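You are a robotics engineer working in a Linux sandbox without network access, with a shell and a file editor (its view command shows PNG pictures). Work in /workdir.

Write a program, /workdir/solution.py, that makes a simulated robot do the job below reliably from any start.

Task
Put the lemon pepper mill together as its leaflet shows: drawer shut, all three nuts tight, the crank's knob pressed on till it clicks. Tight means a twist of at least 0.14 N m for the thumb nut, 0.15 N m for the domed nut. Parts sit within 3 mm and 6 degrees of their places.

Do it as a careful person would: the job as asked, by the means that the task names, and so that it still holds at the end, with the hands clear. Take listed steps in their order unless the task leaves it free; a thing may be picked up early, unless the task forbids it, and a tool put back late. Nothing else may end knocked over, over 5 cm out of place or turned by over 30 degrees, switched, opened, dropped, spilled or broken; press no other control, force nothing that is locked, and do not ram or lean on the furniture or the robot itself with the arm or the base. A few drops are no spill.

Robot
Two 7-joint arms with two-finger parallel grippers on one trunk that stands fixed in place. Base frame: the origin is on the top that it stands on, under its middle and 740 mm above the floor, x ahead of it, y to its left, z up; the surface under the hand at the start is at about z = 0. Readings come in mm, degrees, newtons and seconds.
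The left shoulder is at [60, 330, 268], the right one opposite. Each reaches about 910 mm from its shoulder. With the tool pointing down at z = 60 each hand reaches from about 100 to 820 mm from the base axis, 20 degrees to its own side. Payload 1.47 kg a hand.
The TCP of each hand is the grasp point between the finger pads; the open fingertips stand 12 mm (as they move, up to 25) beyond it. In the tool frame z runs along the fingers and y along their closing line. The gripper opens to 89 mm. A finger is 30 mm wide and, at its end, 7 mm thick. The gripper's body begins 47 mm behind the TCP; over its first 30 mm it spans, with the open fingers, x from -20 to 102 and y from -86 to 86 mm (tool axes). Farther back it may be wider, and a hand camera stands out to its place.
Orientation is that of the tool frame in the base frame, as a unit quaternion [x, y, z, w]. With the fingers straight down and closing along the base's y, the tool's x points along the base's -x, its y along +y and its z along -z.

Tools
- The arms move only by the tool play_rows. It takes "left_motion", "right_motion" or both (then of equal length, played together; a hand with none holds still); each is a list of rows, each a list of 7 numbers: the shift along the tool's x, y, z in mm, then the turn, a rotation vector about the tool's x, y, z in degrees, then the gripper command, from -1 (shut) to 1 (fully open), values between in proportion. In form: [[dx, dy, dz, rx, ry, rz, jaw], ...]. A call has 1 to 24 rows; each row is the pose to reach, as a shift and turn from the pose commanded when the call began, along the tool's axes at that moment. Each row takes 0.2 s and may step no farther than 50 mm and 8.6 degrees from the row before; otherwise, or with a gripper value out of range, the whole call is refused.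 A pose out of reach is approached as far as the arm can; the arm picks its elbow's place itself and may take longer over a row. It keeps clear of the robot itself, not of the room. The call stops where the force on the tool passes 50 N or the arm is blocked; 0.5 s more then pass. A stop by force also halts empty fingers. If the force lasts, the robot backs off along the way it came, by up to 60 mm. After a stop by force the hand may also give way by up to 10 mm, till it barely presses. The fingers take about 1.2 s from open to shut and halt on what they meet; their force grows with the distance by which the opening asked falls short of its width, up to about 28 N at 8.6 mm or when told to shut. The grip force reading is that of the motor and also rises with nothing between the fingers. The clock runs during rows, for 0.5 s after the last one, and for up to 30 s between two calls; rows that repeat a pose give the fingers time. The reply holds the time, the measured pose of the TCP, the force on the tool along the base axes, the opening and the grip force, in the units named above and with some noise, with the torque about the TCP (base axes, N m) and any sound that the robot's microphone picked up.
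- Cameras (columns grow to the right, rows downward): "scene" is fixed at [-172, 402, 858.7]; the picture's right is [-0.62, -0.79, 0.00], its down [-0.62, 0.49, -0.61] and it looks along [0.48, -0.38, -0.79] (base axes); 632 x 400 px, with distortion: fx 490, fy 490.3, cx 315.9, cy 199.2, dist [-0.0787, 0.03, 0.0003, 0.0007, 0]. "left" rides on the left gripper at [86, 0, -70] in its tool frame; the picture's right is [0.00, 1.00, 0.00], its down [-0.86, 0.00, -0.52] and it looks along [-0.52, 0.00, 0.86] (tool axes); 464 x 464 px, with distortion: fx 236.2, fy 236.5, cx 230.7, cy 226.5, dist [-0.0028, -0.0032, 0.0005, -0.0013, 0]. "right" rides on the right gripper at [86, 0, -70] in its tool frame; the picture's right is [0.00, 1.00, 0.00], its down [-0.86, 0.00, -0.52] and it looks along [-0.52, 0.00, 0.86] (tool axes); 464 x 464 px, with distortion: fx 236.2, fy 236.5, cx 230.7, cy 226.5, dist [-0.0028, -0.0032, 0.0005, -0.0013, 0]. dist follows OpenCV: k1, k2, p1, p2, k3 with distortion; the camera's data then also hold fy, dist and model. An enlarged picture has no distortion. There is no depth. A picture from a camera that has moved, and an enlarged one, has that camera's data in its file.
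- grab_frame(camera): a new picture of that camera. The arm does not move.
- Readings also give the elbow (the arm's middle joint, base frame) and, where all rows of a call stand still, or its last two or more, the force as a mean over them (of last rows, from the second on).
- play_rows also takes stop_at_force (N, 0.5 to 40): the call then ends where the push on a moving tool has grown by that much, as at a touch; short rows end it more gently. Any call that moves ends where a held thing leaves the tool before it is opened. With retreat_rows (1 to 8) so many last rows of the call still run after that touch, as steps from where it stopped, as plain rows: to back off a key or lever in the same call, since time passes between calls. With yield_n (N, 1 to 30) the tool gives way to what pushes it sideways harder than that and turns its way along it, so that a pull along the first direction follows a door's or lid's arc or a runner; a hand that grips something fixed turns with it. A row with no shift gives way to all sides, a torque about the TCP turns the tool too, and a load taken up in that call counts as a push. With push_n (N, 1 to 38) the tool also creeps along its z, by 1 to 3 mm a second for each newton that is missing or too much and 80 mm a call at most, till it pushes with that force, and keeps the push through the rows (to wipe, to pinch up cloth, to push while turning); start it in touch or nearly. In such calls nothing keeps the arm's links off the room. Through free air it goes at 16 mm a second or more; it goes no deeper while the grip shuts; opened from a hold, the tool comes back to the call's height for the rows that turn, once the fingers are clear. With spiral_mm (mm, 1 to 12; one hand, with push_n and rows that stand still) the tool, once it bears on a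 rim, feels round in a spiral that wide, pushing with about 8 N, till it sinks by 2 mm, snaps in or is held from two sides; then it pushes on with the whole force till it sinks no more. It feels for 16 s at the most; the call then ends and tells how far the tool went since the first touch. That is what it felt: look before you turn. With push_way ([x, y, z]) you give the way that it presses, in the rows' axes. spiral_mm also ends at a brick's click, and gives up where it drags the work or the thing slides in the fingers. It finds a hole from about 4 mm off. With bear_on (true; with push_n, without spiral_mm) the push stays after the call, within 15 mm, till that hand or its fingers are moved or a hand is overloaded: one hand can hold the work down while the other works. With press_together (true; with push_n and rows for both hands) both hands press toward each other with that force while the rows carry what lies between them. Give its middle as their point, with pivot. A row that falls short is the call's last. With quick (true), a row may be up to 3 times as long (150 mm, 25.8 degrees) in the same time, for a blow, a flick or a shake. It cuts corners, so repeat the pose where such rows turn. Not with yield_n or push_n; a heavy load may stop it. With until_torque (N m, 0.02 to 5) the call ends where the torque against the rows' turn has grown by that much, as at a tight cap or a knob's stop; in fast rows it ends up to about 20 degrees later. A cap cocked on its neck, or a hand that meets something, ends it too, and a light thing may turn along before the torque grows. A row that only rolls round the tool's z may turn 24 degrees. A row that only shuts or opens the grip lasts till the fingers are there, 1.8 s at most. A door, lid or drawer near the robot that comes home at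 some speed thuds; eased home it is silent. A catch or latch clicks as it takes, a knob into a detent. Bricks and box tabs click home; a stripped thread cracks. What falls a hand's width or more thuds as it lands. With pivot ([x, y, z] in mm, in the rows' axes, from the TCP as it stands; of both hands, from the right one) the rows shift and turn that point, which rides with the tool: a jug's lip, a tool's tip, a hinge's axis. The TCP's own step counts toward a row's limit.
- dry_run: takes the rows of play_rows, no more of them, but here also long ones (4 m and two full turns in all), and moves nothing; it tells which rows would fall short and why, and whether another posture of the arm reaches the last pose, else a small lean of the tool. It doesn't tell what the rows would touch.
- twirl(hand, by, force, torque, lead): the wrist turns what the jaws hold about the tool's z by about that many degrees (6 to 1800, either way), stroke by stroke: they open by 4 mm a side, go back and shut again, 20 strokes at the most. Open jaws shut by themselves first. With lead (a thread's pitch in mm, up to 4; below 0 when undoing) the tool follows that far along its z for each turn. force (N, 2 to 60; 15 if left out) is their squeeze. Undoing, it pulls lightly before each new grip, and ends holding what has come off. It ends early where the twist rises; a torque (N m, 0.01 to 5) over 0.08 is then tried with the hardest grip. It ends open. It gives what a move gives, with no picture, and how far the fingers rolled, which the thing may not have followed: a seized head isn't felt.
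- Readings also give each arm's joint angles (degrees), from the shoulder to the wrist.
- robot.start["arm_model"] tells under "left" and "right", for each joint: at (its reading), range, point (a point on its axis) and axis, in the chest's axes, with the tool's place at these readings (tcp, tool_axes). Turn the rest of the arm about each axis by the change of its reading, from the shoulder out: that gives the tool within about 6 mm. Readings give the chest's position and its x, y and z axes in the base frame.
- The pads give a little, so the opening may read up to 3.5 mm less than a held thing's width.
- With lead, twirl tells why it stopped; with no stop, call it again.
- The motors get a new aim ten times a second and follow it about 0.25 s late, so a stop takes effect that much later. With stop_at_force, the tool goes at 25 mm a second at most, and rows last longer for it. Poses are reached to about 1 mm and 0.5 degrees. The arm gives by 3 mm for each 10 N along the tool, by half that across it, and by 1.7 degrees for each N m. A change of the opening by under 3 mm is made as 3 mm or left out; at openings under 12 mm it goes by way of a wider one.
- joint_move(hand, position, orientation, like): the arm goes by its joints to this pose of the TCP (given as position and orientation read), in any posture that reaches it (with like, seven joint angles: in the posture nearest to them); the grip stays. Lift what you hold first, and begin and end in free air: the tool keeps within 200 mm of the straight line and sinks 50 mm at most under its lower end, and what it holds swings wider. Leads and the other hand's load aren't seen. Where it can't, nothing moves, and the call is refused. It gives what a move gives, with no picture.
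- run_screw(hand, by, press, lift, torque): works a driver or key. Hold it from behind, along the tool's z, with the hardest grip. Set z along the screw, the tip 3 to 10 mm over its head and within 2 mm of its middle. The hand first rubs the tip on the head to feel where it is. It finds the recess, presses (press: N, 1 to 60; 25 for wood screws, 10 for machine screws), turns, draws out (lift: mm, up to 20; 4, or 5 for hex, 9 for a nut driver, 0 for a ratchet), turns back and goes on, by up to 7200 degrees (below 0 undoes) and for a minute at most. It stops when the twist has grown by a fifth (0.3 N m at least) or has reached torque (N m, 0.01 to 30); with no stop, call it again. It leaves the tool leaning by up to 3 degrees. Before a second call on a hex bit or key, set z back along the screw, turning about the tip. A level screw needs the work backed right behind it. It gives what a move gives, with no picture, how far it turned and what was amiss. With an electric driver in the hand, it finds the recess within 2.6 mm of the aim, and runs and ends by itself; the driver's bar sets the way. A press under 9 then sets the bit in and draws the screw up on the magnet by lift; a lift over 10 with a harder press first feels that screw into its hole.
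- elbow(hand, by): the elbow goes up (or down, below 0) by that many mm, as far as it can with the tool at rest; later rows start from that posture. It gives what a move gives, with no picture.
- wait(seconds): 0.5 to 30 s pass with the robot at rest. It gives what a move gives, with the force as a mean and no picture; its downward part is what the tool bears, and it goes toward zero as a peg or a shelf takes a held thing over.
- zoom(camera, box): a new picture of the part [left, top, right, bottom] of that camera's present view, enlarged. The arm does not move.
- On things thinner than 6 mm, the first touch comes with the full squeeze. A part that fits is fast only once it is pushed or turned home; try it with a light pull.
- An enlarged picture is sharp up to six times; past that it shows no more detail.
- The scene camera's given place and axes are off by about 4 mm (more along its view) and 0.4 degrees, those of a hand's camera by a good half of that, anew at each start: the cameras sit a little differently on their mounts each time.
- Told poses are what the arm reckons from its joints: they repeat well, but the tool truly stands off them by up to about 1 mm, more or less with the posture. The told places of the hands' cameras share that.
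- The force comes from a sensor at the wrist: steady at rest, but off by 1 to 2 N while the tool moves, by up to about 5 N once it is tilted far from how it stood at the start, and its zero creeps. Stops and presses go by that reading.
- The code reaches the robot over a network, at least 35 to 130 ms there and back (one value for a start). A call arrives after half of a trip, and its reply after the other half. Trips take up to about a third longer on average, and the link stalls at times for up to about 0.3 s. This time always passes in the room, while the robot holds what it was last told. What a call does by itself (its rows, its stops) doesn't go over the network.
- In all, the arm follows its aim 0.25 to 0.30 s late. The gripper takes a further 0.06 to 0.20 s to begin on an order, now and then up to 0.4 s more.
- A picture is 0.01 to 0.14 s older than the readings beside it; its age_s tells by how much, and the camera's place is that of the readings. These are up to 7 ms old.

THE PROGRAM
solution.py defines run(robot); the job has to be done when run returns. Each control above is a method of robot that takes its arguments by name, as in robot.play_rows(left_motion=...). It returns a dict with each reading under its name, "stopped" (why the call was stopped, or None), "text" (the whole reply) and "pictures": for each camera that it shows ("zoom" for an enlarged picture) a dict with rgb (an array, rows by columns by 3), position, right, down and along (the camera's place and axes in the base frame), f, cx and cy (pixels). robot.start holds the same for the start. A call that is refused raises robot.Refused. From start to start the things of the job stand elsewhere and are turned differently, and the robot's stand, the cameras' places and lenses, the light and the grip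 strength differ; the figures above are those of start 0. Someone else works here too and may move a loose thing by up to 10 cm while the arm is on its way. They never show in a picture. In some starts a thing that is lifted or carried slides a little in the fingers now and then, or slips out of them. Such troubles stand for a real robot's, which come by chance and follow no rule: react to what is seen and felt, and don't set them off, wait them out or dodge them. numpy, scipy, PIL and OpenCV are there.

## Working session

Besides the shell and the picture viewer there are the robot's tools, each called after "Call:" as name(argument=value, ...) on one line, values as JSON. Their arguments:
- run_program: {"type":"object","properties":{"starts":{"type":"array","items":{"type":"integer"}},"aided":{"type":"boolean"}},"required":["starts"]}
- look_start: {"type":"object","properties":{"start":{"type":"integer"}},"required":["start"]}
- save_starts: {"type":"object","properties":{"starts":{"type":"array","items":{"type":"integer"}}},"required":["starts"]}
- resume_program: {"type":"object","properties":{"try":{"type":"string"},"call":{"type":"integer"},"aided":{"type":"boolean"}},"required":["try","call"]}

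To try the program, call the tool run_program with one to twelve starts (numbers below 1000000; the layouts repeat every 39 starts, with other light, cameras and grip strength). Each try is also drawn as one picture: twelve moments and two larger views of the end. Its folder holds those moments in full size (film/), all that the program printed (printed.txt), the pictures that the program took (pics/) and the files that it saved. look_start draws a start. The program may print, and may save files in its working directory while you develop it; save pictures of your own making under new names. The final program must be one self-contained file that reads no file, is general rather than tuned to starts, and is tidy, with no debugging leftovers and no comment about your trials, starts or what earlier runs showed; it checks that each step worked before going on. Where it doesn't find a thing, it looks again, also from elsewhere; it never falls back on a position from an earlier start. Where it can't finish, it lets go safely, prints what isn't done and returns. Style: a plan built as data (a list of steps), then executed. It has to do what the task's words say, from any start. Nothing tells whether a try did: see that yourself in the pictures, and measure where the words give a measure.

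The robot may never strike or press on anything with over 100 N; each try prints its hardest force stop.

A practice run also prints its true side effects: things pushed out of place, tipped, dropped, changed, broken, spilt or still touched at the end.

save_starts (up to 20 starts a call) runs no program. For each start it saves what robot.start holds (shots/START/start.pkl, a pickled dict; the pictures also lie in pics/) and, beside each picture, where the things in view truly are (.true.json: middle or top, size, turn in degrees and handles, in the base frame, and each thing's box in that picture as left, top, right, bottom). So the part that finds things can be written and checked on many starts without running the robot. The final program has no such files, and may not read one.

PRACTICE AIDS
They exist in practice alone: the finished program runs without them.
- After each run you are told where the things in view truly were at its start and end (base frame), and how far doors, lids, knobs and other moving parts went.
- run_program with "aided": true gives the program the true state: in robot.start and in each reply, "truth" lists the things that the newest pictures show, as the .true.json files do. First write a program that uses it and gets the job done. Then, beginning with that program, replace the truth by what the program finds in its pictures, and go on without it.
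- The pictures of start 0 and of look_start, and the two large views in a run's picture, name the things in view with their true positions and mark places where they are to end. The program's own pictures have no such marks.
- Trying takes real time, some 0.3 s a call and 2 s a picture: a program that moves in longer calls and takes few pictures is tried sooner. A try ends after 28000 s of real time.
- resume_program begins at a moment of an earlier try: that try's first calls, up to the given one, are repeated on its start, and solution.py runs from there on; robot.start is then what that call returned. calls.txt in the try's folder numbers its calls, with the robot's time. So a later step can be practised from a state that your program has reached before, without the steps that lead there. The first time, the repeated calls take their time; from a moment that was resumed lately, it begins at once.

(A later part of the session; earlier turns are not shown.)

```bash
cd /workdir && cat src/60_bench.py
```

```text
# ---------------------------------------------------------------- room to move

TALL = 400.0
POST = [(0, 0, 52, 50), (50, 0, 32, 108), (0, 0, 32, 108), (-50, 0, 32, 108), (0, 0, 25, TALL)]


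def discs_about(points, discs, margin):
    """Those discs that come within a margin of the rectangle round the points."""
    reach = discs[:, 2:3] + margin
    return discs[((discs[:, :2] + reach > points[:, :2].min(0, initial=1e6))
                  & (discs[:, :2] - reach < points[:, :2].max(0, initial=-1e6))).all(1)]


def gap(points, discs, most=40.0):
    """The least distance of the points from the discs, up to a limit; below zero inside them."""
    for _ in range(2):
        points = points[points[:, 2] < discs[:, 3].max(initial=0) + most]
        discs = discs_about(points, discs, most)
    beside = np.hypot(points[:, :1] - discs[:, 0], points[:, 1:2] - discs[:, 1]) - discs[:, 2]
    above = points[:, 2:] - discs[:, 3]
    return float(np.where((beside > 0) & (above > 0), np.hypot(beside, above), np.maximum(beside, above)).min(initial=most))


def rise_over(points, discs):
    """How far the points have to rise to pass well over the table and the discs."""
    discs = discs_about(points, discs[discs[:, 3] < TALL], 30)
    near = np.hypot(points[:, :1] - discs[:, 0], points[:, 1:2] - discs[:, 1]) < discs[:, 2] + 30
    return float((np.where(near, discs[:, 3], 0).max(1, initial=0) - points[:, 2]).max() + 20)


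@dataclass(frozen=True, eq=False)
class Grasp:
    """A hold with the tool's pose for it and the pose from which it is approached, in the part's frame."""
    hold: Hold
    tool: Pose
    above: Pose
    cost: float


@cache
def grasps_of(kind, for_fitting=False):
    holds = [replace(kind.hold, leans=(0,))] if for_fitting else [*kind.other_holds, kind.hold]
    grasps = []
    for rank, hold, lean in [(rank, hold, lean) for rank, hold in enumerate(holds) for lean in hold.leans]:
        along, across = heading(lean)[:2]
        tips = max(hold.tips, 2 + 9 * abs(across))
        for yaw in hold.yaws:
            tool = pointing_down(*hold.at, tips, yaw, lean) @ flat(-6 * np.sign(lean), 0, -fingertip(hold.width))
            grasps.append(Grasp(hold, tool, tool @ flat(z=(tips - kind.height - 14) / along), rank / 2 + abs(lean) / 10))
    return grasps


def way_back(hand):
    """The poses by which a hand goes from before its shoulder to behind the robot."""
    return [hand.around(hand.outward * swing, distance, TALL) for swing, distance in ((20, 330), (80, 380), (140, 450))]


def viewpoints(part, yaws=ANY_YAW[::2]):
    """Tool poses from which the camera looks down at a part, more or less steeply."""
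    middle = part.pose.carry(part.kind.edges[:, 0].mean(0))
    return [pointing_down(*middle, yaw) @ flat(*turned([0, -slant, 0]) @ [0, 0, -distance] - CAMERA_MOUNT.at)
            for yaw, slant, distance in product(yaws, (24, 17, 10, 3), (135, 175, 220, 280))]


@dataclass(eq=False)
class Part:
    name: str
    kind: Kind
    pose: Pose = None
    fitted: bool = False           # it is in the mill
    handled: bool = False          # a hand has been at it since it was last seen at rest, so it may have fallen

    @property
    def discs(self):
        return self.kind.discs_at(self.pose)


# ---------------------------------------------------------------- the bench

SURVEY = {"right": [(-10, 310), (20, 450), (35, 300), (45, 500), (75, 290)],
          "left": [(100, 330), (60, 300), (55, 540), (28, 470), (15, 300), (-5, 440), (-25, 300), (-35, 470), (-68, 290)]}


class Bench:
    """What is known of the table, and the moves of the hands over it. One hand works while the other is parked."""

    def __init__(self, robot, parts):
        self.robot, self.parts = robot, parts
        self.box = self.part("box")
        self.hands = [Hand(robot, side) for side in SURVEY]
        self.hand = None
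        self.robot_discs = np.array(POST + [(*hand.shoulder[:2], radius, top) for hand in self.hands
                                            for radius, top in ((68, 14), (52, TALL))], float)
        self.clutter = np.zeros((0, 4))
        self.on_table = np.zeros(GRID.shape[:2], bool)
        self.kept_free = np.zeros((0, 3))
        self.helper = None
        self.mishaps = []          # the hands and their poses at the troubles of the present step
        self.surveys = 0
        self.in_doubt = False

    def part(self, name):
        return next(part for part in self.parts if part.name == name)

    def other(self, hand):
        return self.hands[hand is self.hands[0]]

    def fitters(self):
        """The hands whose cameras are known well enough for fitting parts."""
        return [hand for hand in self.hands if hand.mount_error.any()]

    def loose_parts(self):
        return [part for part in self.parts if not part.fitted and part is not self.box]

    def obstacles(self, *without):
        discs = [part.discs for part in self.parts if part.pose and part not in without and part is not self.hand.load]
        if self.helper:
            points = self.helper.pose.carry(gripper_points(0))
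            discs.append(np.insert(points, 2, 4.0, axis=1))
        return np.concatenate([self.robot_discs, self.clutter, *discs])

    def stands_on_table(self, points):
        cells = np.round((points[:, :2] - GRID[0, 0]) / CELL).astype(int)
        return (cells >= 0).all() and (cells < GRID.shape[:2]).all() and self.on_table[tuple(cells.T)].all()

    # moving through free air

    def route(self, goal):
        """Poses that lead the working hand round the robot and over all else to a goal."""
        hand, start = self.hand, self.hand.aim
        if length(goal.at - start.at) < 8 and length(turn_of(start.axes.T @ goal.axes)) < 8:
            return [goal]
        wrists = [(pose.carry([0, 0, -WRIST_BEHIND]) - hand.shoulder)[:2] for pose in (start, goal)]
        first, last = (np.array([*wrist, pose.at[2], bearing(wrist), hand.roll_at(pose), pose.dip])
                       for wrist, pose in zip(wrists, (start, goal)))
        count = int(np.clip(np.abs((last - first) / [35, 35, 80, 8, 18, 10]).max(), 1, 18))
        poses = [start]
        for x, y, z, swing, roll, lean in np.linspace(first, last, count + 2)[1:-1]:
            inward = WRIST_BEHIND * heading(lean)[1] * heading(roll)[0]
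            wrist = hand.shoulder + max(230, 220 + inward, np.hypot(x, y)) * heading(swing)
            for post in (np.zeros(3), self.other(hand).shoulder):
                if abs(wrist[1] - post[1]) < 170:
                    wrist[0] = max(wrist[0], post[0] + np.sqrt(170 ** 2 - (wrist[1] - post[1]) ** 2))
            pose = pointing_down(*wrist, bearing(wrist - hand.shoulder) - 180 - roll, lean) @ flat(z=WRIST_BEHIND)
            poses.append(pose.at_height(z))
        points, discs = hand.shape(), self.obstacles()
        heights = np.array([pose.at[2] + max(0, rise_over(pose.carry(points), discs)) for pose in poses])
        needs = np.pad([z * (z > pose.at[2]) for z, pose in zip(heights, poses)], 1)
        heights = np.max([heights, needs[:-2], needs[2:]], axis=0)
        heights = np.minimum(np.maximum.accumulate(heights), np.maximum.accumulate(heights[::-1])[::-1])
        return [pose.at_height(z) for pose, z in zip(poses, heights)] + [goal]

    def travel(self, goal, *then):
        """Go to a goal, if the arm can do that and go on from there. Returns whether it can."""
        route = self.route(goal)
        if not self.hand.can_follow(route + list(then)):
            return False
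        self.hand.move(*route)
        return True

    def go_to_best(self, choices):
        """Travel to the cheapest choice (cost, hand, poses, ...) that an arm can follow, and return it."""
        def whole_cost(choice):
            cost, hand, poses = choice[:3]
            return cost + 2 * (hand is not self.hand) + 2.5 * sum(
                hand is unlucky and length(pose.at - poses[0].at) < 70 and abs(wrap(pose.yaw - poses[0].yaw)) < 40
                for unlucky, pose in self.mishaps)

        choices = sorted(choices, key=whole_cost)
        for hand in dict.fromkeys(choice[1] for choice in choices):
            self.use(hand)
            for choice in [choice for choice in choices if choice[1] is hand][:25]:
                if self.travel(*choice[2]):
                    return choice
        return None

    def use(self, hand):
        """Park the working hand behind the robot and bring out this one."""
        if hand is self.hand:
            return
        if self.hand and self.hand is not self.helper:
            self.park(self.hand)
        if hand is not self.helper:
            self.hand = self.helper
            try:
                for pose in way_back(hand)[1::-1]:
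                    hand.swing(pose)
            except self.robot.Refused:
                self.park(hand)
                raise
        self.hand = hand

    def turn_to(self, part, hands):
        """Work with that one of the hands which is best placed for a part."""
        self.use(min(hands, key=lambda hand: abs(length((part.pose.at - hand.shoulder)[:2]) - 420) - 120 * (hand is self.hand)))

    def withdraw(self):
        """Bring the working hand high before its own shoulder; it rises last if the other arm is in the way."""
        hand = self.hand
        goal = way_back(hand)[0]
        if not self.travel(goal):
            hand.move(*self.route(goal.at_height(max(150, hand.aim.at[2]))), goal)

    def park(self, hand):
        if hand is self.hand:
            self.withdraw()
        for pose in way_back(hand)[2 if hand.pose.at[0] < 0 else 1:]:
            hand.swing(pose)

    def clear_the_view(self):
        for hand in self.hands:
            hand.move(hand.aim.at_height(TALL))
        for hand in self.hands:
            turn = hand.outward * max(0, 20 - hand.outward * bearing(hand.aim.at - hand.shoulder))
            pivot = flat(*hand.shoulder)
            hand.move(*[pivot @ flat(yaw=share * turn) @ pivot.inverse() @ hand.aim for share in np.linspace(0.2, 1, 5)])
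        for hand in self.hands:
            self.park(hand)

    # looking

    def survey(self):
        """Pictures of the whole table from above, from other places each time."""
        shift, views = (0, 12, -8)[self.surveys % 3], {}
        self.surveys += 1
        for hand in self.hands:
            self.use(hand)
            hand.open_to(FULL_OPENING)
            views[hand] = [hand.overview() for swing, distance in SURVEY[hand.side]
                           if self.travel(hand.around(swing - hand.outward * shift, distance + 3 * shift, 350))]
            hand.table_tone = tone_of_table(views[hand])
            for view in views[hand]:
                tell_table(view, hand.table_tone)
        return views

    def find(self, views, part):
        """Look for a part in the views wherever no other one is. Returns whether it was found."""
        others = [other.discs for other in self.parts if other.pose and other is not part and not other.fitted]
        pose = find(views, part.kind, ~cells_near(np.concatenate([self.robot_discs[:1], *others]), 6))
        if pose and part is self.box and part.pose and abs(wrap(pose.yaw - part.pose.yaw)) > 90:
            pose = pose @ flat(0, 4, 0, 180)
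        if pose:
            self.update(part, pose)
        return pose is not None

    def make_out(self, part):
        """Tell from a close picture how a part has come to rest. Returns whether it is there at all."""
        upright = part.kind.upright
        size = max(np.abs(kind.contour()).max() for kind in postures(upright))
        spot = Part(part.name, replace(upright, edges=circle(0, 0, 0.7 * upright.height, size)), part.pose)
        self.turn_to(spot, self.hands)
        self.look_from(viewpoints(spot), spot)
        view = self.hand.look_at(spot.pose.carry(joined(spot.kind.edges, circle(0, 0, 0, size))), 15)
        fits = []
        for kind in postures(upright):
            edges_at = partial(self.edges_seen, replace(part, kind=kind))
            middle = flat(*kind.contour().mean(0))
            for yaw in range(0, 360, (15 if kind.righted else 180) if kind.symmetry == 360 else 360):
                guess = spot.pose @ middle @ flat(yaw=yaw) @ middle.inverse()
                fits += [(kind, *search_upright(view, kind, edges_at, guess, reach)) for reach in (5, 10)]
            if best_of(fits)[2] > 0.72:
                break
        part.kind, part.pose, quality = best_of(fits)
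        log('made out', part.name, postures(upright).index(part.kind), np.array([max([0] + [q for k, _, q in fits if k is kind]) for kind in postures(upright)]))  # DEV
        note_fit(view, part, self.edges_seen(part, part.pose), part.pose, quality)  # DEV
        part.handled = quality < min(0.58, upright.clarity + 0.1)
        return not part.handled

    def track_down(self, views, part):
        """Look closely at the places where a part may have fallen, on the table or on the box, till it is seen."""
        others = [other.discs for other in self.parts if other.pose and other is not part and other is not self.box]
        free, on_box = ~cells_near(np.concatenate([self.robot_discs[:1], *others]), 3), cells_near(self.box.discs, 0)
        places = [(np.inf, part.kind, part.pose)] if part.pose else []
        for kind, (floor, cells) in product(postures(part.kind), ((0, ~on_box), (BOX_TOP, on_box))):
            places += [(score, kind, pose) for score, pose in sightings(views, kind, free & cells, floor)]
        while places:
            _, part.kind, part.pose = max(places, key=lambda place: place[0])
            places = [place for place in places if length(place[2].at - part.pose.at) > 6]
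            with suppress(OutOfSight):
                if self.make_out(part):
                    return
        part.pose = None

    def map_table(self, views):
        known = [part.discs for part in self.parts if part.pose]
        self.on_table, self.clutter = map_table(views, np.concatenate([self.robot_discs, *known]))

    def take_stock(self):
        """Find the box and every loose part, and map what else stands on the table."""
        if self.box.pose:
            self.turn_to(self.box, self.fitters() or self.hands)
        in_place = self.box.pose and self.still_there(self.box)
        seen_by = self.survey()
        views = sum(seen_by.values(), [])
        for part in self.loose_parts():
            part.kind, part.pose, part.handled = part.kind.upright, None, part.handled or bool(part.kind.righted)
        if not in_place and not self.find(views, self.box):
            raise Surprise("the mill box is nowhere to be seen")
        self.map_table(views)
        if not self.fitters():
            for hand in self.hands[::-1]:
                self.calibrate(hand)
                for view in seen_by[hand]:
                    view.correct(hand.mount_error)
        unclear = [part for part in sorted(self.loose_parts(), key=lambda part: part.handled)
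                   if not self.find(views, part) or part.handled or part.kind is DRAWER]    # its two ends look alike
        self.map_table(views)
        for part in unclear:
            self.track_down(views, part)
            self.map_table(views)
            if not part.pose:
                raise Surprise(f"the {part.name} is nowhere to be seen")
        self.in_doubt = False

    def is_near(self, part, within, reach=5.0):
        """Whether a close picture shows a part within a distance of its known pose, which is then corrected."""
        known = part.pose
        with suppress(Surprise):
            if self.measure(part, reach) < within:
                return True
        self.update(part, known)
        return False

    def still_there(self, part, within=15.0):
        """Look at a part from the best place. Returns whether it is at its known pose, or nearly."""
        with suppress(OutOfSight):
            self.look_from(viewpoints(part), part)
            return self.is_near(part, within)
        return False

    def update(self, part, pose):
        """Note a part's pose. What is in the mill goes with the box."""
        if part is self.box:
            for other in self.parts:
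                if other.fitted:
                    other.pose = pose @ part.pose.inverse() @ other.pose
        part.pose = pose

    def calibrate(self, hand):
        """Find how the camera sits on a hand from pictures of the box, if the hand can come over it."""
        box = self.box.pose
        poses = [pointing_down(*box.at[:2], z, bearing(box.at - hand.shoulder) - 180 - roll) @ flat(aside)
                 for roll, z, aside in ((-110, 160, 0), (-40, 230, -20), (30, 150, 30), (110, 190, -10))]
        if not hand.reaches(*poses):
            return
        self.use(hand)
        views = [hand.look_at(box.carry(BOX.edges)) for pose in poses if self.travel(pose)]
        fits = [fit_mount(views, BOX.edges, guess) for guess in (box, box @ flat(0, 4, 0, 180))] if len(views) > 2 else []
        error, pose, quality = best_of(fits or [(None, None, 0)])
        log('calibrated', hand.side, error, pose and ps(pose), [f[2] for f in fits])  # DEV
        if quality < 0.6:
            raise Trouble("the box is not clearly seen")
        hand.mount_error, self.box.pose = error, pose

    def hidden(self, points, tool, parts):
        """Which of the points the camera cannot see from a pose of the working hand, past it and past these parts."""
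        hand, camera = self.hand, tool @ CAMERA_MOUNT
        sight = points[:, None] + np.linspace(0.015, 0.85, 60)[:, None] * (camera.at - points[:, None])
        seen = camera.inverse().carry(points)
        hidden = hand.hides(tool.inverse().carry(sight)).any(1) | (np.abs(seen[:, :2]) > 0.9 * seen[:, 2:]).any(1)
        for part in parts:
            pose = tool @ hand.held if part is hand.load else part.pose
            x, y, z = np.moveaxis(pose.inverse().carry(sight), -1, 0)[..., None]
            middle_x, middle_y, radius, top = np.array(part.kind.discs).T
            hidden |= ((np.hypot(x - middle_x, y - middle_y) < radius + 1) & (z > -1) & (z < top)).any((1, 2))
        return hidden

    def look_from(self, poses, part):
        """Bring the working hand to that of the poses which gives the best view of a part."""
        hand, discs, shape = self.hand, self.obstacles(), self.hand.shape()
        edges = part.pose.carry(part.kind.edges[::6, 0])
        points = np.concatenate([edges + 5 * heading(way) for way in range(0, 360, 90)])

        def cost(pose):
            return (hand.strain_at(pose) + length(pose.at - hand.aim.at) / 100
                    + length(pose.carry(CAMERA_MOUNT.at) - points.mean(0)) / 50
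                    + 20 * self.hidden(points, pose, [hand.load] if hand.load else []).mean())

        if not self.go_to_best([(cost(pose), hand, [pose]) for pose in poses
                                if hand.reaches(pose) and gap(pose.carry(shape), discs) > 12]):
            raise OutOfSight(f"the camera cannot be brought over the {part.name}")

    def edges_seen(self, part, pose):
        """Those edges of a part in a pose that the working hand's camera sees."""
        tool = self.hand.pose
        edges = part.kind.edges_from((pose.inverse() @ tool @ CAMERA_MOUNT).at)
        others = [other for other in self.parts if other.pose and other.name != part.name]
        hidden = self.hidden(pose.carry(edges[:, 0]), tool, others)
        return edges[~hidden] if hidden.mean() < 0.8 else edges

    def measure(self, part, reach=5.0):
        """Measure a part in a close picture. Returns how far off its known pose it is, at the most."""
        edges = self.edges_seen(part, part.pose)
        view = self.hand.look_at(part.pose.carry(edges), 6 + reach)
        pose, quality = search_upright(view, part.kind, partial(self.edges_seen, part), part.pose, reach)
        note_fit(view, part, edges, pose, quality)  # DEV
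        if quality < part.kind.clarity:
            raise Surprise(f"the {part.name} is not where it was")
        points = part.kind.contour()
        moved = np.linalg.norm(pose.carry(points) - part.pose.carry(points), axis=1).max()
        self.update(part, pose)
        return moved

    def measure_load(self, has_slid=False):
        """Measure how the part in the hand lies now; it may have slid in the fingers."""
        hand, part = self.hand, self.hand.load
        guess = part.pose = hand.pose @ hand.held
        edges = self.edges_seen(part, guess)
        view = hand.look_at(guess.carry(edges), 10)
        pose, quality = search_upright(view, part.kind, partial(self.edges_seen, part), guess, 2.5)
        held = hand.held @ flat(yaw=pose.yaw - guess.yaw)
        edges = self.edges_seen(part, hand.pose @ held)
        spread = (1, 0.5, 3, 0, 3, 2 if part.kind.symmetry else 0)
        slid = best_of(fit_pose([view], [held.carry(edges)], hand.pose @ flat(aside, 0, down), spread, 2.5)
                       for aside, down in product((0, -4, 4), (0, 3, 6, 9)))
        if has_slid or slid[1] > quality + 0.12 or length(pose.at - guess.at) > 1:
            pose, quality = slid[0] @ held, slid[1]
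            log('SLID', (hand.pose.inverse() @ slid[0]).at, turn_of((hand.pose.inverse() @ slid[0]).axes))  # DEV
        note_fit(view, part, edges, pose, quality)  # DEV
        hand.askew = quality < part.kind.clarity or length(np.cross(pose.axes[:, 2], guess.axes[:, 2])) > 0.15
        if hand.askew:
            raise Trouble(f"the {part.name} has slipped in the fingers")
        hand.held = hand.pose.inverse() @ pose

    # taking and putting down

    def ways_to_take(self, pose, offers, discs):
        """The choices among the offers (hand, grasp) for which there is room at a part's pose."""
        choices = []
        for hand, grasp in offers:
            tool, above, hold = pose @ grasp.tool, pose @ grasp.above, grasp.hold
            if hand.reaches(tool, above):
                room = gap(tool.carry(gripper_points(hold.width + hold.spare)), discs)
                if room > 2.5:
                    choices.append((grasp.cost + hand.strain_at(tool) + 50 / room, hand, [above, tool], grasp))
        return choices

    def take(self, part, offers):
        """Pick a part up by one of the offers (hand, grasp). Returns False if none can be used."""
        for _ in range(4):
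            choice = self.go_to_best(self.ways_to_take(part.pose, offers, self.obstacles(part)))
            if choice is None:
                return False
            _, hand, _, grasp = choice
            log('take', part.name, hand.side, grasp.hold.at, 'lean %.0f' % grasp.tool.dip, 'cost %.1f' % choice[0])  # DEV
            hand.open_to(grasp.hold.width + grasp.hold.spare)
            part.handled = True
            if self.measure(part) < 4:
                break
        hand.move(part.pose @ grasp.above)
        if hand.feel((part.pose @ grasp.tool).raised(1.5), 5):
            raise Surprise(f"the fingers met something on their way to the {part.name}")
        hand.settle(part.pose @ grasp.tool, 0.6)
        hand.open_to(0)
        if not -6 < hand.opening - grasp.hold.width < 2 or hand.opening < 1:
            raise Surprise(f"the fingers did not close on the {part.name} as they should")
        if part.kind.righted:
            part.pose = hand.pose @ grasp.tool.inverse()
        else:
            self.is_near(part, 6, 2.5)
        hand.load, hand.hold, hand.held, hand.askew = part, grasp.hold, hand.pose.inverse() @ part.pose, False
        width = hand.opening
        hand.move(hand.aim @ flat(z=-15), stride=10)
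        if hand.opening < width - 2:
            raise Trouble(f"the {part.name} has slipped in the fingers")
        return True

    def let_go(self):
        hand, part, hold = self.hand, self.hand.load, self.hand.hold
        hand.open_to(hold.width + min(hold.spare, 12))
        hand.load = None
        hand.move(hand.pose @ flat(z=hold.tips - part.kind.height - 16), stride=10)

    def put_down(self, pose):
        """Set the part in the hand on the table. Returns False if the arm cannot bring it there."""
        hand, part = self.hand, self.hand.load
        tool = pose @ hand.held.inverse()
        if not self.travel(tool.raised(60), tool):
            return False
        early = hand.feel(tool.raised(16), 5, 5)
        if early and not hand.askew:
            hand.move(tool.raised(70), stride=10)
            hand.askew, self.clutter = True, np.concatenate([self.clutter, part.kind.discs_at(pose) + [0, 0, 30, 40]])
            raise Surprise(f"the {part.name} met something above the table")
        if early or hand.feel(tool.raised(6), 4, 2):
            hand.feel(tool, 8, 1)
        elif not hand.feel(tool.raised(-8), 4, 1):
            raise Trouble(f"there is no table under the {part.name}")
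        part.pose = pose
        self.let_go()
        part.handled = not self.is_near(part, 12)
        if part.handled and not self.make_out(part):
            raise Surprise(f"the {part.name} is not where it was put")
        return True

    def free_places(self, part, useful):
        """Poses on the table to which the hand can bring the part that it holds, the best first."""
        hand, discs, here = self.hand, self.obstacles(part), self.hand.pose @ self.hand.held
        taken = cells_near(discs, 0) | cells_near(np.insert(self.kept_free, 2, 8, axis=1), 0) | ~self.on_table
        room = cv2.distanceTransform((~taken).astype(np.uint8), cv2.DIST_L2, 3) * CELL
        spots = GRID[50:200:5, 50:-50:5].reshape(-1, 2)
        places = []
        for turn in range(0, 360, 30):
            points = spots[:, None] + flat(yaw=here.yaw + turn).carry(part.kind.contour())[:, :2]
            free = room[tuple(np.round((points - GRID[0, 0]) / CELL).astype(int).T)].min(0)
            cost = 900 / np.clip(free, 1, 70) + np.linalg.norm(spots - here.at[:2], axis=1) / 40 + abs(wrap(turn)) / 60
            places += [(c, *spot, here.yaw + turn) for c, spot in zip(cost[free > 12], spots[free > 12])]
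        fingers = gripper_points(hand.hold.width + hand.hold.spare)
        for _, x, y, yaw in sorted(places):
            pose = flat(x, y, 0, yaw)
            tool = pose @ hand.held.inverse()
            if hand.strain_at(tool) < 1.5 and gap(tool.carry(fingers), discs) > 8 and useful(pose):
                yield pose

    def put_aside(self, useful=lambda pose: True):
        part = self.hand.load
        if not any(self.put_down(pose) for pose, _ in zip(self.free_places(part, useful), range(20))):
            raise Trouble(f"there is no free place for the {part.name}")

    def any_grasp(self, kind):
        return list(product(self.hands, grasps_of(kind)))

    def take_anyhow(self, part, offers):
        """Pick a part up; if others are in the way, put those aside first."""
        if self.take(part, offers):
            return
        others = [other for other in self.loose_parts() if other is not part]
        for other in sorted(others, key=lambda other: length(other.pose.at - part.pose.at))[:3]:
            if self.ways_to_take(part.pose, offers, self.obstacles(part, other)) and self.take(other, self.any_grasp(other.kind)):
                self.put_aside(lambda pose: length(pose.at - part.pose.at) > 150)
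                if self.take(part, offers):
                    return
        raise Trouble(f"no hand can get at the {part.name}")

    def take_as_offered(self, part, offers):
        """Pick a part up by one of the offers; if none can be used where it is, move it to a better place first."""
        if self.take(part, offers):
            return
        self.take_anyhow(part, self.any_grasp(part.kind))
        discs = self.obstacles(part)
        self.put_aside(lambda pose: any(choice[0] - choice[3].cost < 5 for choice in self.ways_to_take(pose, offers, discs)))
        if not self.take(part, offers):
            raise Trouble(f"the {part.name} cannot be taken in the way that is needed")

    def stand_up(self, part):
        """Set a toppled part upright, by quarter turns."""
        for _ in range(4):
            kind = part.kind
            if not kind.righted:
                return
            self.take_as_offered(part, [offer for offer in self.any_grasp(kind) if offer[1].hold in kind.other_holds])
            hand, part.kind = self.hand, kind.righted
            hand.held = hand.held @ flat(yaw=bearing(-hand.held.axes[2])) @ kind.rest @ kind.righted.rest.inverse()
            self.put_aside()
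            if not self.make_out(part):
                raise Surprise(f"it is not clear how the {part.name} lies")
        raise Trouble(f"the {part.name} cannot be stood up")

    # after trouble

    def draw_back(self):
        hand = self.hand
        hand.open_to(hand.opening + 14)
        hand.back_off()

    def dismiss_helper(self):
        if self.helper:
            self.use(self.helper)
            self.helper = None
            self.draw_back()

    def free_hands(self):
        """Put down what is held, and draw the fingers back from anything else."""
        hand = self.hand
        hand.rest()
        hand.aim = hand.pose
        self.mishaps += [(unlucky, unlucky.pose) for unlucky in self.hands if unlucky in (hand, self.helper)]
        if hand.load and hand.opening > max(1, hand.hold.width - 7):
            self.put_aside()
        else:
            self.in_doubt, hand.load = self.in_doubt or bool(hand.load), None
            self.draw_back()
        self.dismiss_helper()

    def recover(self):
        """Free the hands, and look the table over if there is doubt about it."""
        self.free_hands()
        if self.in_doubt:
            self.take_stock()
```

```bash
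cd /workdir && cat src/70_steps.py src/80_plan.py
```

```text
# ---------------------------------------------------------------- getting ready

def look_round(bench, step):
    """Take the arms out of each other's view, and find all things."""
    if bench.hand is None:
        bench.clear_the_view()
    if not all(part.pose for part in bench.parts):
        bench.take_stock()


DRAWER_SHUT = flat(0, -48, 8)
DRAWER_OUT = 85.5                  # from here on the drawer is over the ledge before the box's mouth
DRAWER_LEFT = 39.0                 # how far it still stands out when the fingers let go


def pushing_pose(out, yaw):
    """The pose of the shut fingers on the drawer's knob, in the box's frame."""
    return pointing_down(0, -90 - out, 38, yaw)


@cache
def work_space(yaw):
    """Tool poses for the work on the mill, and the points that the hand sweeps then, in the box's frame."""
    at_drawer = DRAWER_SHUT @ flat(0, -DRAWER_OUT - 10)
    tools = [(at_drawer @ pointing_down(*DRAWER.hold.at, 30, yaw), 70), (pointing_down(0, -68, 38, yaw), 70),
             (pushing_pose(50, yaw), 0)]
    hands = np.concatenate([tool.carry(gripper_points(opening)) for tool, opening in tools])
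    points = [hands[::3], hands[hands[:, 2] < 25], BOX.footprint(), at_drawer.carry(DRAWER.footprint())]
    points += [circle(x, 0, z, radius, 24)[:, 0] for x in (-62, 72) for z, radius in ((90, 32), (130, 66), (160, 110))]
    return [tool for tool, _ in tools], np.concatenate(points)


def site_cost(bench, site, yaw):
    """What it costs to build the mill at a site, and the parts that are in the way there."""
    tools, space = work_space(yaw)
    tools, space, studs = [site @ tool for tool in tools], site.carry(space), site.carry([[-62, 0, 0], [72, 0, 0]])
    workers = [hand for hand in bench.hands if all(hand.strain_at(tool) < 1.5 for tool in tools)
               and all(245 < length((stud - hand.shoulder)[:2]) < 640 for stud in studs)
               and 330 < length((site.at - bench.other(hand).shoulder)[:2]) < 870]
    if (not workers or not bench.stands_on_table(site.carry(BOX.contour(5)))
            or gap(space, bench.robot_discs) < 20 or gap(space, bench.clutter) < 10):
        return np.inf, []
    in_way = [part for part in bench.loose_parts()
              if gap(site.carry(BOX.footprint(20)) if part.kind is DRAWER else space, part.discs) < 9]
    mill = np.concatenate([BOX.discs_at(site), [(*site.at[:2], 30, 160)]])
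    for part in bench.loose_parts():
        if part not in in_way and gap(part.pose.carry(part.kind.contour()), mill, 80) < 80:
            discs = np.concatenate([mill, bench.robot_discs, bench.clutter])
            if not any(bench.ways_to_take(part.pose, [offer], discs) for offer in bench.any_grasp(part.kind)):
                in_way.append(part)
    return 3.0 * len(in_way), in_way


def choose_site(bench):
    """The pose for the box that needs the least moving, the tool's yaw at the drawer, and the parts in the way."""
    box = bench.box.pose
    sites = [(0.0, box)] + sorted(
        ((4 + np.hypot(x, y) / 100 + abs(turn) / 180, flat(box.at[0] + x, box.at[1] + y, 0, box.yaw + turn))
         for x, y, turn in product(range(-120, 121, 30), range(-180, 181, 30), range(-180, 180, 15))),
        key=lambda site: site[0])
    grasps = [(hand, grasp) for _, hand, _, grasp in
              bench.ways_to_take(box, bench.any_grasp(BOX), np.concatenate([bench.robot_discs, bench.clutter]))]
    stuck = [part for part in bench.loose_parts() if not any(
        bench.ways_to_take(part.pose, [offer], bench.obstacles(part)) for offer in bench.any_grasp(part.kind))]
    best = (np.inf,)
    for (effort, site), yaw in product(sites, DRAWER.hold.yaws):
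        if effort >= best[0]:
            break
        offers = [(hand, grasp) for hand, grasp in grasps if hand.strain_at(site @ grasp.tool) < 1.6]
        if offers or site is box:
            cost, in_way = site_cost(bench, site, yaw)
            if effort + cost < best[0] and not set(in_way) & set(stuck):
                best = (effort + cost, site, yaw, in_way, offers)
    if len(best) == 1:
        raise Trouble("there is no room to build the mill")
    return best[1:]


def make_room(bench, step):
    """Clear the space before the box's mouth, and move or turn the box if that is needed."""
    site, yaw, in_way, offers = choose_site(bench)
    log('site', ps(site), 'from', ps(bench.box.pose), yaw, [p.name for p in in_way])  # DEV
    stays = site is bench.box.pose
    space = work_space(yaw)[1]
    bench.kept_free = np.concatenate([site.carry(space[space[:, 2] < 110]), site.carry(np.array(BOX.discs)[:, :3])])
    for part in in_way:
        bench.take_anyhow(part, bench.any_grasp(part.kind))
        bench.put_aside()
    if not stays:
        bench.take_anyhow(bench.box, offers)
        if not bench.put_down(site):
            raise Trouble("the box cannot be brought to its place")


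# ---------------------------------------------------------------- fitting the parts

def turns_on_seat(bench, kind, seat):
    """The turns in which a part may go on its seat, each with a cost. The crank is to point where it can be held."""
    if kind is not CRANK:
        return dict.fromkeys(range(0, 360, int(kind.symmetry) or 15), 0.0)
    return {turn: min([50.0] + [choice[0] for choice in crank_holds(bench, seat @ flat(yaw=turn))]) for turn in range(0, 360, 90)}


def seats_for(bench, hand, part, held, seat, turns, rise):
    """The choices for bringing a held part to a seat in one of the turns."""
    hold, discs = part.kind.hold, bench.obstacles(part)
    for turn, cost in turns.items():
        tool = seat @ flat(yaw=turn) @ held.inverse()
        if hand.reaches(tool, tool.raised(rise)):
            room = gap(tool.raised(4).carry(gripper_points(hold.width + 12)), discs)
            if room > 4:
                yield cost + hand.strain_at(tool) + 30 / room, hand, [tool.raised(rise), tool], turn


def bring(bench, part, base, seat, rise):
    """Fetch a part and hold it over its seat on a base part. Returns the seat, turned as the part is to go on."""
    bench.stand_up(part)
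    turns = turns_on_seat(bench, part.kind, base.pose @ seat)
    offers = [(hand, grasp) for hand, grasp in product(bench.fitters(), grasps_of(part.kind, True))
              if any(seats_for(bench, hand, part, grasp.tool.inverse(), base.pose @ seat, turns, rise))]
    if not offers:
        raise Trouble(f"no hand can bring the {part.name} to its place")
    bench.take_as_offered(part, offers)
    hand = bench.hand
    choice = bench.go_to_best(seats_for(bench, hand, part, hand.held, base.pose @ seat, turns, rise))
    if choice is None:
        raise Trouble(f"the arm cannot bring the {part.name} to its place")
    for thing in dict.fromkeys([bench.box, base]):
        bench.look_from([hand.aim, *viewpoints(thing, [hand.aim.yaw])], thing)
        bench.measure(thing, 3.0 if thing is bench.box else 2.0)
    hand.move(*bench.route(choice[2][0]))
    bench.measure_load()
    return seat @ flat(yaw=choice[3])


def lay_on_ledge(bench):
    """Feel for the box's front with the back of the drawer, and lay that on the ledge. Returns its height then."""
    hand, ledge = bench.hand, bench.box.pose @ DRAWER_SHUT @ flat(0, -DRAWER_OUT)

    def tool(ahead, z):
        return ledge @ flat(0, ahead, z) @ hand.held.inverse()

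    for attempt in range(3):
        if attempt:
            hand.move(tool(-10, 15), stride=4)
            bench.measure_load(has_slid=True)
        if hand.feel(tool(-10, 9)):
            raise Surprise("something is in the way before the box")
        hand.move(tool(-3, 9), stride=3)
        met = hand.feel(tool(7, 9), 3, 0.4)
        ahead = (ledge.inverse() @ hand.pose @ hand.held).at[1] - 2
        hand.settle(tool(ahead, 9), 0.5)
        if not met or not hand.feel(tool(ahead, -5), 3, 0.5):
            hand.move(tool(-10, 9), stride=4)
            raise Trouble("the drawer has missed the ledge")
        height = (hand.pose @ hand.held).at[2] - ledge.at[2]
        log('ledge', ahead, height)  # DEV
        if height < 1.5:
            break
    return height


def slide_in(bench, step):
    """Slide the drawer in as far as the fingers can go, giving way to what pushes it aside."""
    part = bench.part(step.part)
    bring(bench, part, bench.box, DRAWER_SHUT @ flat(0, -DRAWER_OUT - 10), 110)
    hand, track = bench.hand, (bench.box.pose @ DRAWER_SHUT).raised(lay_on_ledge(bench) + 0.9)
    hand.settle(track @ flat(0, -DRAWER_OUT - 1) @ hand.held.inverse())
    idle = hand.force
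    for out in (79.5, 75.5, 69, 58, 47, DRAWER_LEFT):
        hand.feel(track @ flat(0, -out) @ hand.held.inverse(), 12, 0.7 if out > 70 else 1.5)
        push = (hand.force - idle) @ track.axes
        log('slide', out, push, hand.stopped)  # DEV
        if push[1] < -4 and out > DRAWER_LEFT:
            hand.move(track @ flat(0, -DRAWER_OUT - 10) @ hand.held.inverse(), stride=4)
            raise Trouble("the drawer does not go into the box's mouth")
        track = track @ flat(*push * [0.15, 0, 0.25])
    part.pose, part.fitted = hand.pose @ hand.held, True
    bench.let_go()


def push_shut(bench, step):
    """Push the drawer home with the shut fingers."""
    part, box, discs = bench.part(step.part), bench.box, bench.obstacles()
    choices = [(hand.strain_at(tool), hand, [tool.raised(50), tool], yaw)
               for hand, yaw in product(bench.hands, DRAWER.hold.yaws) for tool in [box.pose @ pushing_pose(50, yaw)]
               if hand.reaches(tool, box.pose @ pushing_pose(0, yaw)) and gap(tool.carry(gripper_points(0)), discs) > 4]
    choice = bench.go_to_best(choices)
    if choice is None:
        raise Trouble("no hand can get before the drawer")
    hand, yaw = bench.hand, choice[3]
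    hand.open_to(0)
    if hand.feel(box.pose @ pushing_pose(50, yaw)):
        raise Surprise("something is in the way before the drawer")
    met = hand.feel(box.pose @ pushing_pose(4, yaw), 4, 2) or hand.feel(box.pose @ pushing_pose(-5, yaw), 3, 0.5)
    end = hand.pose
    hand.move(hand.aim.shifted(box.pose.axes @ [0, -10, 0]), stride=5)
    bench.look_from(viewpoints(box, [hand.aim.yaw]), box)
    bench.measure(box)
    out = pushing_pose(0, yaw).at[1] - box.pose.inverse().carry(end.at)[1]
    log('drawer out', out, met)  # DEV
    if not met or abs(out + 2) > 2.5:
        raise Trouble("the drawer is not shut")
    part.pose = box.pose @ DRAWER_SHUT


def set_on(bench, step):
    """Lower a part onto its seat. If it is caught on the way, aim anew, and then feel round for the hole."""
    part, base = bench.part(step.part), bench.part(step.base)
    if part.fitted:
        return
    seat = bring(bench, part, base, step.seat, step.mouth + 45)
    hand, seat = bench.hand, base.pose @ seat
    seat = flat(*seat.carry([0, 0, step.mouth]) - step.mouth * UP, seat.yaw)

    def tool(z):
        return seat.raised(z) @ hand.held.inverse()

    def height():
        return (hand.pose @ hand.held).at[2] - seat.at[2]

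    hand.move(tool(step.mouth + 10))
    hand.settle(tool(step.mouth + 2.5))
    met = hand.feel(tool(step.mouth - 4), 3.5, 0.7)
    for attempt in range(5):
        met = met or hand.feel(hand.aim.at_height(tool(-5).at[2]), 3.5, 1.5 if step.mouth > 15 else 0.7)
        log('height', height(), met)  # DEV
        if met and height() > 1.5:
            bench.measure_load()
        if not met or height() < 1.5:
            break
        if attempt:
            hand.play([hand.aim] * 3, push_n=3, spiral_mm=3)
        else:
            hand.move(hand.aim.raised(2.5))
            hand.settle(tool(height()))
        met = height() < 1.5
    if not met or not -5 < height() < 1.5:
        hand.move(hand.aim.at_height(tool(step.mouth + 15).at[2]), stride=4)
        raise Trouble(f"the {part.name} does not go onto its seat")
    part.pose, part.fitted = flat(*(hand.pose @ hand.held).at[:2], seat.at[2], seat.yaw), True
    bench.let_go()


def check_seat(bench, step):
    """See that a part has stayed where it was set."""
    part = bench.part(step.part)
    if not bench.is_near(part, 3, 3.0) and not bench.still_there(part, 4):
        part.fitted = False
        raise Surprise(f"the {part.name} does not sit in its place")


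KNOB_SEAT = flat(72, 0, 9)


def crank_edges(bench):
    """The edges that the working hand's camera sees of the crank on the shaft and of its knob, in the crank's frame."""
    crank, nut, knob = map(bench.part, ("crank", "domed nut", "knob"))
    hidden = bench.hidden(crank.pose.carry(CRANK.edges[:, 0]), bench.hand.pose, [part for part in (nut, knob) if part.fitted])
    if not knob.fitted:
        return CRANK.edges[~hidden]
    return joined(CRANK.edges[~hidden], KNOB_SEAT.carry(bench.edges_seen(knob, crank.pose @ KNOB_SEAT)))


def fit_crank(bench):
    """Measure the crank on the shaft from both of its sides. Returns whether it is about where it was."""
    crank, hand, views, edges = bench.part("crank"), bench.hand, [], []
    yaws = [crank.pose.yaw + turn for turn in range(0, 360, 45)]
    for side in (-50, 50):
        bench.look_from([pose.shifted(side * crank.pose.axes[:, 1]) for pose in viewpoints(crank, yaws)], crank)
        edges.append(crank_edges(bench))
        views.append(hand.look_at(crank.pose.carry(CRANK.edges)))
        yaws = [hand.aim.yaw]
    pose, quality = best_of(fit_pose(views, edges, crank.pose @ flat(yaw=turn), (1, 1, 0.5, 0, 4, 4), 5.0) for turn in (0, -6, 6))
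    note_fit(views[1], crank, edges[1], pose, quality)  # DEV
    if quality > CRANK.clarity:
        crank.pose = pose
    return quality > CRANK.clarity


def measure_crank(bench, step):
    """Measure which way the crank on the shaft points and how far it droops."""
    if fit_crank(bench):
        return
    crank = bench.part("crank")
    sweep = Part(crank.name, replace(CRANK, edges=circle(0, 0, 10, 82, 72)), flat(*crank.pose.at))
    bench.look_from(viewpoints(sweep), sweep)
    view = bench.hand.look_at(sweep.pose.carry(sweep.kind.edges))
    arm = CRANK.edges[CRANK.edges[:, 0, 0] > 20]
    turn = best_of(fit_pose([view], [arm], sweep.pose @ flat(yaw=turn) @ pitched(3), (1, 1, 0, 0, 2, 6), 6.0)
                   for turn in range(0, 360, 6))[0].yaw
    crank.pose = sweep.pose @ flat(yaw=turn) @ pitched(3)
    if not fit_crank(bench):
        raise Surprise("the crank is not seen on the shaft")


# ---------------------------------------------------------------- turning the nuts

STROKE = 65.0                      # a nut is turned this far to either side
THREAD_PITCH = 1.0
NUT_SPARE = 7.0                    # how much wider than a nut the fingers may open beside the hopper


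def reach_round(bench, nut, hands):
    """Bring open fingers round a nut, with room for strokes to both sides. Returns the middle pose of a stroke."""
    hold, discs = nut.kind.hold, bench.obstacles(nut)
    choices = []
    for hand, yaw in product(hands, ANY_YAW):
        middle = pointing_down(*nut.pose.at + (hold.tips + fingertip(hold.width)) * UP, bench.box.pose.yaw + yaw)
        sweep = [middle @ flat(yaw=turn) for turn in np.linspace(-STROKE, STROKE, 9)]
        if hand.reaches(*sweep) and abs(hand.roll_at(middle)) < MOST_ROLL - STROKE:
            room = min(gap(pose.raised(8).carry(gripper_points(hold.width + NUT_SPARE)), discs) for pose in sweep)
            if room > -4:
                choices.append((hand.strain_at(middle) + 30 / (room + 5), hand, [middle.raised(32), sweep[0], middle, sweep[-1]]))
    choice = bench.go_to_best(choices)
    if choice is None:
        raise Trouble(f"no hand can turn the {nut.name}")
    hand, middle = bench.hand, choice[2][2]
    hand.open_to(hold.width + NUT_SPARE)
    bench.measure(nut, 3.0)
    middle = pointing_down(*nut.pose.at[:2], middle.at[2], middle.yaw)
    hand.move(middle.raised(20))
    if hand.feel(middle.raised(1.5)):
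        raise Trouble(f"the fingers met something on their way to the {nut.name}")
    hand.settle(middle)
    return middle


def grip(hand, nut):
    hand.open_to(0)
    if abs(hand.opening - nut.kind.hold.width + 2) > 4:
        raise Trouble(f"the fingers did not close on the {nut.name} as they should")


def stroke(hand, nut, start, end, turn=13):
    """Grip a nut in one pose and turn it to another. Returns whether it began to resist."""
    hand.move(start, turn=23)
    grip(hand, nut)
    free = hand.follow([end], turn=turn, until_torque=0.07)
    if not free and "torque" not in hand.stopped:
        raise Trouble(f"turning the {nut.name} was stopped: {hand.stopped}")
    hand.open_to(nut.kind.hold.width + NUT_SPARE)
    return not free


def wrench(hand, nut, start):
    """Grip a nut and turn it in small steps, also where the fingers slide round it.

    Returns the torque that it held on each of the two pairs of flats that the fingers came by.
    """
    hand.move(start, turn=23)
    idle, torques = hand.twist(), []
    grip(hand, nut)
    for turn in np.arange(6.5, 92, 6.5):
        hand.follow([start @ flat(yaw=turn)], turn=3.3)
        torques.append(hand.torque[2] - idle)
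    log('wrench', nut.name, np.array(torques), '%.2f' % idle)  # DEV
    hand.open_to(nut.kind.hold.width + NUT_SPARE)
    return [max(torques[:7]), max(torques[7:])]


def tighten(bench, step):
    """Run a nut down in quick strokes till it is snug, then in slow ones till it keeps holding more than its torque."""
    nut, seat = bench.part(step.part), bench.part(step.base).pose @ step.seat
    middle = reach_round(bench, nut, [hand for hand in bench.fitters() if hand is not bench.helper])
    hand, held = bench.hand, [0.0]
    for _ in range(40):
        start, sink = middle @ flat(yaw=-STROKE), min(2 * STROKE / 360 * THREAD_PITCH, nut.pose.at[2] - seat.at[2])
        snug = max(held[-2:]) > 0.1 or stroke(hand, nut, start, middle @ flat(0, 0, sink, STROKE))
        held += wrench(hand, nut, start) if snug else [0.0, 0.0]
        if min(held[-4:]) > 1.35 * step.torque:
            break
        middle, nut.pose = middle.raised(-sink), nut.pose.raised(-sink)
    else:
        raise Trouble(f"the {nut.name} does not come tight")
    hand.move(hand.aim.raised(32), stride=10)
    nut.pose = nut.pose.at_height(seat.at[2])
    if not bench.is_near(nut, 3, 3.0) and not bench.still_there(nut, 4):
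        raise Surprise(f"the {nut.name} is not down on its seat")


CRANK_LEVEL = 126.0                # the height of the crank's underside on the shaft


def crank_holds(bench, pose):
    """The choices for taking the end of the crank in a pose from the side, out of the way of the other hand."""
    discs = bench.obstacles(bench.part("crank"))
    for hand, aside in product(bench.hands, range(-30, 31, 15)):
        tool = pointing_down(*pose.carry([72, 0, 6]), pose.yaw + 180 + aside, 60) @ flat(z=10 - fingertip(20))
        outside, turner = tool @ flat(z=-40), bench.other(hand)
        askew = abs(wrap(tool.yaw - bearing(pose.at - hand.shoulder)))
        to_nut, to_wrist = (length((point - turner.shoulder)[:2]) for point in (pose.at, tool.carry([0, 0, -WRIST_BEHIND])))
        if turner in bench.fitters() and 245 < to_nut < 660 and to_wrist > 190 and askew < 80 and hand.reaches(tool, outside):
            room = min(gap(end.carry(gripper_points(36)), discs) for end in (tool, outside))
            hindrance = abs(to_nut - 420) / 100 + max(0, 300 - to_wrist) / 25
            if room > 2:
                yield hand.strain_at(tool) + 20 / room + (aside / 16) ** 2 + hindrance, hand, [outside, tool]


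def hold_crank(bench, step):
    """Hold the crank level by its end, so that the shaft cannot turn with its nut."""
    crank = bench.part("crank")
    bench.turn_to(crank, bench.fitters())
    measure_crank(bench, step)
    choice = bench.go_to_best(crank_holds(bench, crank.pose))
    if choice is None:
        raise Trouble("no hand can get at the crank's end")
    hand = bench.hand
    hand.open_to(36)
    if hand.feel(choice[2][1]):
        raise Trouble("the fingers met something on their way to the crank")
    hand.open_to(0)
    log('crank held', hand.side, hand.opening, hand.force, 'cost %.1f' % choice[0])  # DEV
    if not 15 < hand.opening < 28:
        raise Trouble("the fingers did not close on the crank as they should")
    hand.move(flat(*crank.pose.at[:2], CRANK_LEVEL, crank.pose.yaw) @ crank.pose.inverse() @ hand.aim, stride=2, turn=2)
    bench.helper = hand


def free_crank(bench, step):
    bench.dismiss_helper()


def turn_crank(bench, step):
    """Turn the shaft by its nut, the way that tightens, till the crank stands as the leaflet shows it."""
    nut, crank = bench.part(step.part), bench.part("crank")
    bench.turn_to(nut, bench.fitters())
    for _ in range(5):
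        measure_crank(bench, step)
        left = (crank.pose.yaw - bench.box.pose.yaw + 20) % 360 - 20
        if abs(left) < 15:
            return
        middle = reach_round(bench, nut, [bench.hand])
        count = int(np.ceil(abs(left) / 2 / STROKE))
        for _ in range(count):
            stroke(bench.hand, nut, middle @ flat(yaw=-left / count / 2), middle @ flat(yaw=left / count / 2), 8)
        bench.hand.move(bench.hand.aim.raised(32), stride=10)
        crank.pose = flat(*crank.pose.at, bench.box.pose.yaw) @ pitched(crank.pose.dip)
    raise Trouble("the crank does not come round")


# ---------------------------------------------------------------- the knob

def press_on(bench, step):
    """Press on the knob with the shut fingers till it clicks."""
    knob, discs = bench.part(step.part), bench.obstacles(bench.part(step.part))
    tools = [pointing_down(*knob.pose.carry([0, 0, KNOB.height + fingertip(0)]), bench.box.pose.yaw + yaw) for yaw in (0, 180)]
    choice = bench.go_to_best([(hand.strain_at(tool), hand, [tool.raised(15), tool]) for hand, tool in product(bench.hands, tools)
                               if hand.reaches(tool) and gap(tool.carry(gripper_points(0)), discs) > 8])
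    if choice is None:
        raise Trouble("no hand can get over the knob")
    hand, above = bench.hand, choice[2][0]
    hand.open_to(0)
    clicked = False
    if hand.feel(above.raised(-25), 3, 1):
        for force in (10, 18, 22, 26, 30):
            hand.play([hand.aim] * 7, push_n=force)
            clicked = "snap" in hand.text or "click" in hand.text
            if clicked:
                break
    hand.back_off()
    if not clicked:
        raise Trouble("the knob has not clicked")


def true_crank(bench, step):
    """Bring the crank by its knob to be level and right along the box; that also shows that the knob is fast."""
    knob, crank, box, hold = bench.part(step.part), bench.part("crank"), bench.box, KNOB.hold
    if not bench.still_there(box):
        raise Surprise("the box is not where it was")
    for pulls in range(4):
        measure_crank(bench, step)
        knob.pose, level = crank.pose @ step.seat, flat(*crank.pose.at[:2], CRANK_LEVEL, box.pose.yaw + 1.2)
        lift = step.seat.at[0] * np.sin(np.radians(crank.pose.dip))
        if pulls and abs(knob.pose.at[2] - (level @ step.seat).at[2]) < 2.1 and abs(wrap(crank.pose.yaw - level.yaw)) < 1.5:
            return
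        upright = flat(*knob.pose.carry([0, 0, 22]) - 22 * UP, knob.pose.yaw)
        choice = bench.go_to_best(bench.ways_to_take(upright, [(bench.hand, grasp) for grasp in grasps_of(KNOB, True)[::12]],
                                                     bench.obstacles(knob, crank)))
        if choice is None:
            raise Trouble("no hand can get at the knob")
        hand, (above, tool) = bench.hand, choice[2]
        hand.open_to(hold.width + hold.spare)
        if hand.feel(tool):
            raise Trouble("the fingers met something on their way to the knob")
        hand.open_to(0)
        hand.feel(level.raised(min(1, lift / 2)) @ step.seat @ upright.inverse() @ tool, 6, 0.7)
        hand.open_to(hold.width + hold.spare)
        hand.move(above.raised(lift), stride=10)
    if abs(crank.pose.dip) > 5:
        raise Trouble("the crank droops")


def stand_back(bench, step):
    """Put down what is still held, and take the hands away from the work."""
    bench.free_hands()
    bench.withdraw()


# ---------------------------------------------------------------- the plan

PARTS = {"box": BOX, "hopper": HOPPER, "drawer": DRAWER, "crank": CRANK, "ring burr": RING,
         "first thumb nut": THUMB_NUT, "second thumb nut": THUMB_NUT, "knob": KNOB, "domed nut": DOMED_NUT,
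         "collar": COLLAR, "shaft": SHAFT}


@dataclass(frozen=True)
class Step:
    what: str
    actions: tuple                 # after trouble they are tried again from the first
    part: str = None
    base: str = "box"
    seat: Pose = None              # where the part comes to rest, in the frame of the base
    mouth: float = 0.0             # how far above its seat the part first meets the mill
    torque: float = 0.0


PLAN = [
    Step("find the parts", (look_round,)),
    Step("slide the drawer in", (make_room, slide_in), "drawer"),
    Step("push the drawer shut", (push_shut,), "drawer"),
    Step("set the ring burr in", (set_on, check_seat), "ring burr", "box", flat(0, 0, 56), mouth=18),
    Step("set the shaft in", (set_on, check_seat), "shaft", "box", flat(0, 0, 56), mouth=28),
    Step("set the hopper on", (set_on, check_seat), "hopper", "box", flat(0, 0, 74), mouth=75),
    Step("set the first thumb nut on", (set_on, check_seat), "first thumb nut", "box", flat(62, 0, 84), mouth=4),
    Step("tighten the first thumb nut", (tighten,), "first thumb nut", "box", flat(62, 0, 78), torque=0.14),
    Step("set the second thumb nut on", (set_on, check_seat), "second thumb nut", "box", flat(-62, 0, 84), mouth=4),
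    Step("tighten the second thumb nut", (tighten,), "second thumb nut", "box", flat(-62, 0, 78), torque=0.14),
    Step("set the collar on", (set_on, check_seat), "collar", "shaft", flat(0, 0, 54), mouth=39),
    Step("set the crank on", (set_on, measure_crank), "crank", "shaft", flat(0, 0, 70), mouth=23),
    Step("set the domed nut on", (set_on, check_seat), "domed nut", "shaft", flat(0, 0, 87.5), mouth=5),
    Step("tighten the domed nut", (hold_crank, tighten, free_crank), "domed nut", "shaft", flat(0, 0, 81.7), torque=0.15),
    Step("turn the crank along the box", (turn_crank,), "domed nut"),
    Step("set the knob on", (set_on, check_seat), "knob", "crank", KNOB_SEAT, mouth=14),
    Step("press the knob on", (press_on,), "knob"),
    Step("true the crank", (true_crank,), "knob", "crank", KNOB_SEAT),
]
LAST_STEP = Step("take the hands away", (stand_back,))
ATTEMPTS = 8


def carry_out(bench, step, recover):
    """Try a step, several times if need be. Returns whether it worked."""
    bench.mishaps.clear()
    for attempt in range(ATTEMPTS):
        try:
            if attempt:
                recover()
            for action in step.actions:
                action(bench, step)
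            return True
        except (Trouble, bench.robot.Refused) as trouble:
            print(f"Trying to {step.what}: {trouble}.")
            bench.in_doubt |= isinstance(trouble, Surprise)
            log('TROUBLE', step.what, trouble)  # DEV
    return False


def run(robot):
    first = dev_start(robot)  # DEV
    bench = Bench(robot, [Part(name, kind) for name, kind in PARTS.items()])
    dev_restore(bench, first)  # DEV
    for number, step in enumerate(PLAN):
        if number < first: continue  # DEV
        if dev_step(bench, number, step): return  # DEV
        if not carry_out(bench, step, bench.recover):
            print("Not done: " + "; ".join(left.what for left in PLAN[number:]) + ".")
            break
    carry_out(bench, LAST_STEP, bench.free_hands)
```

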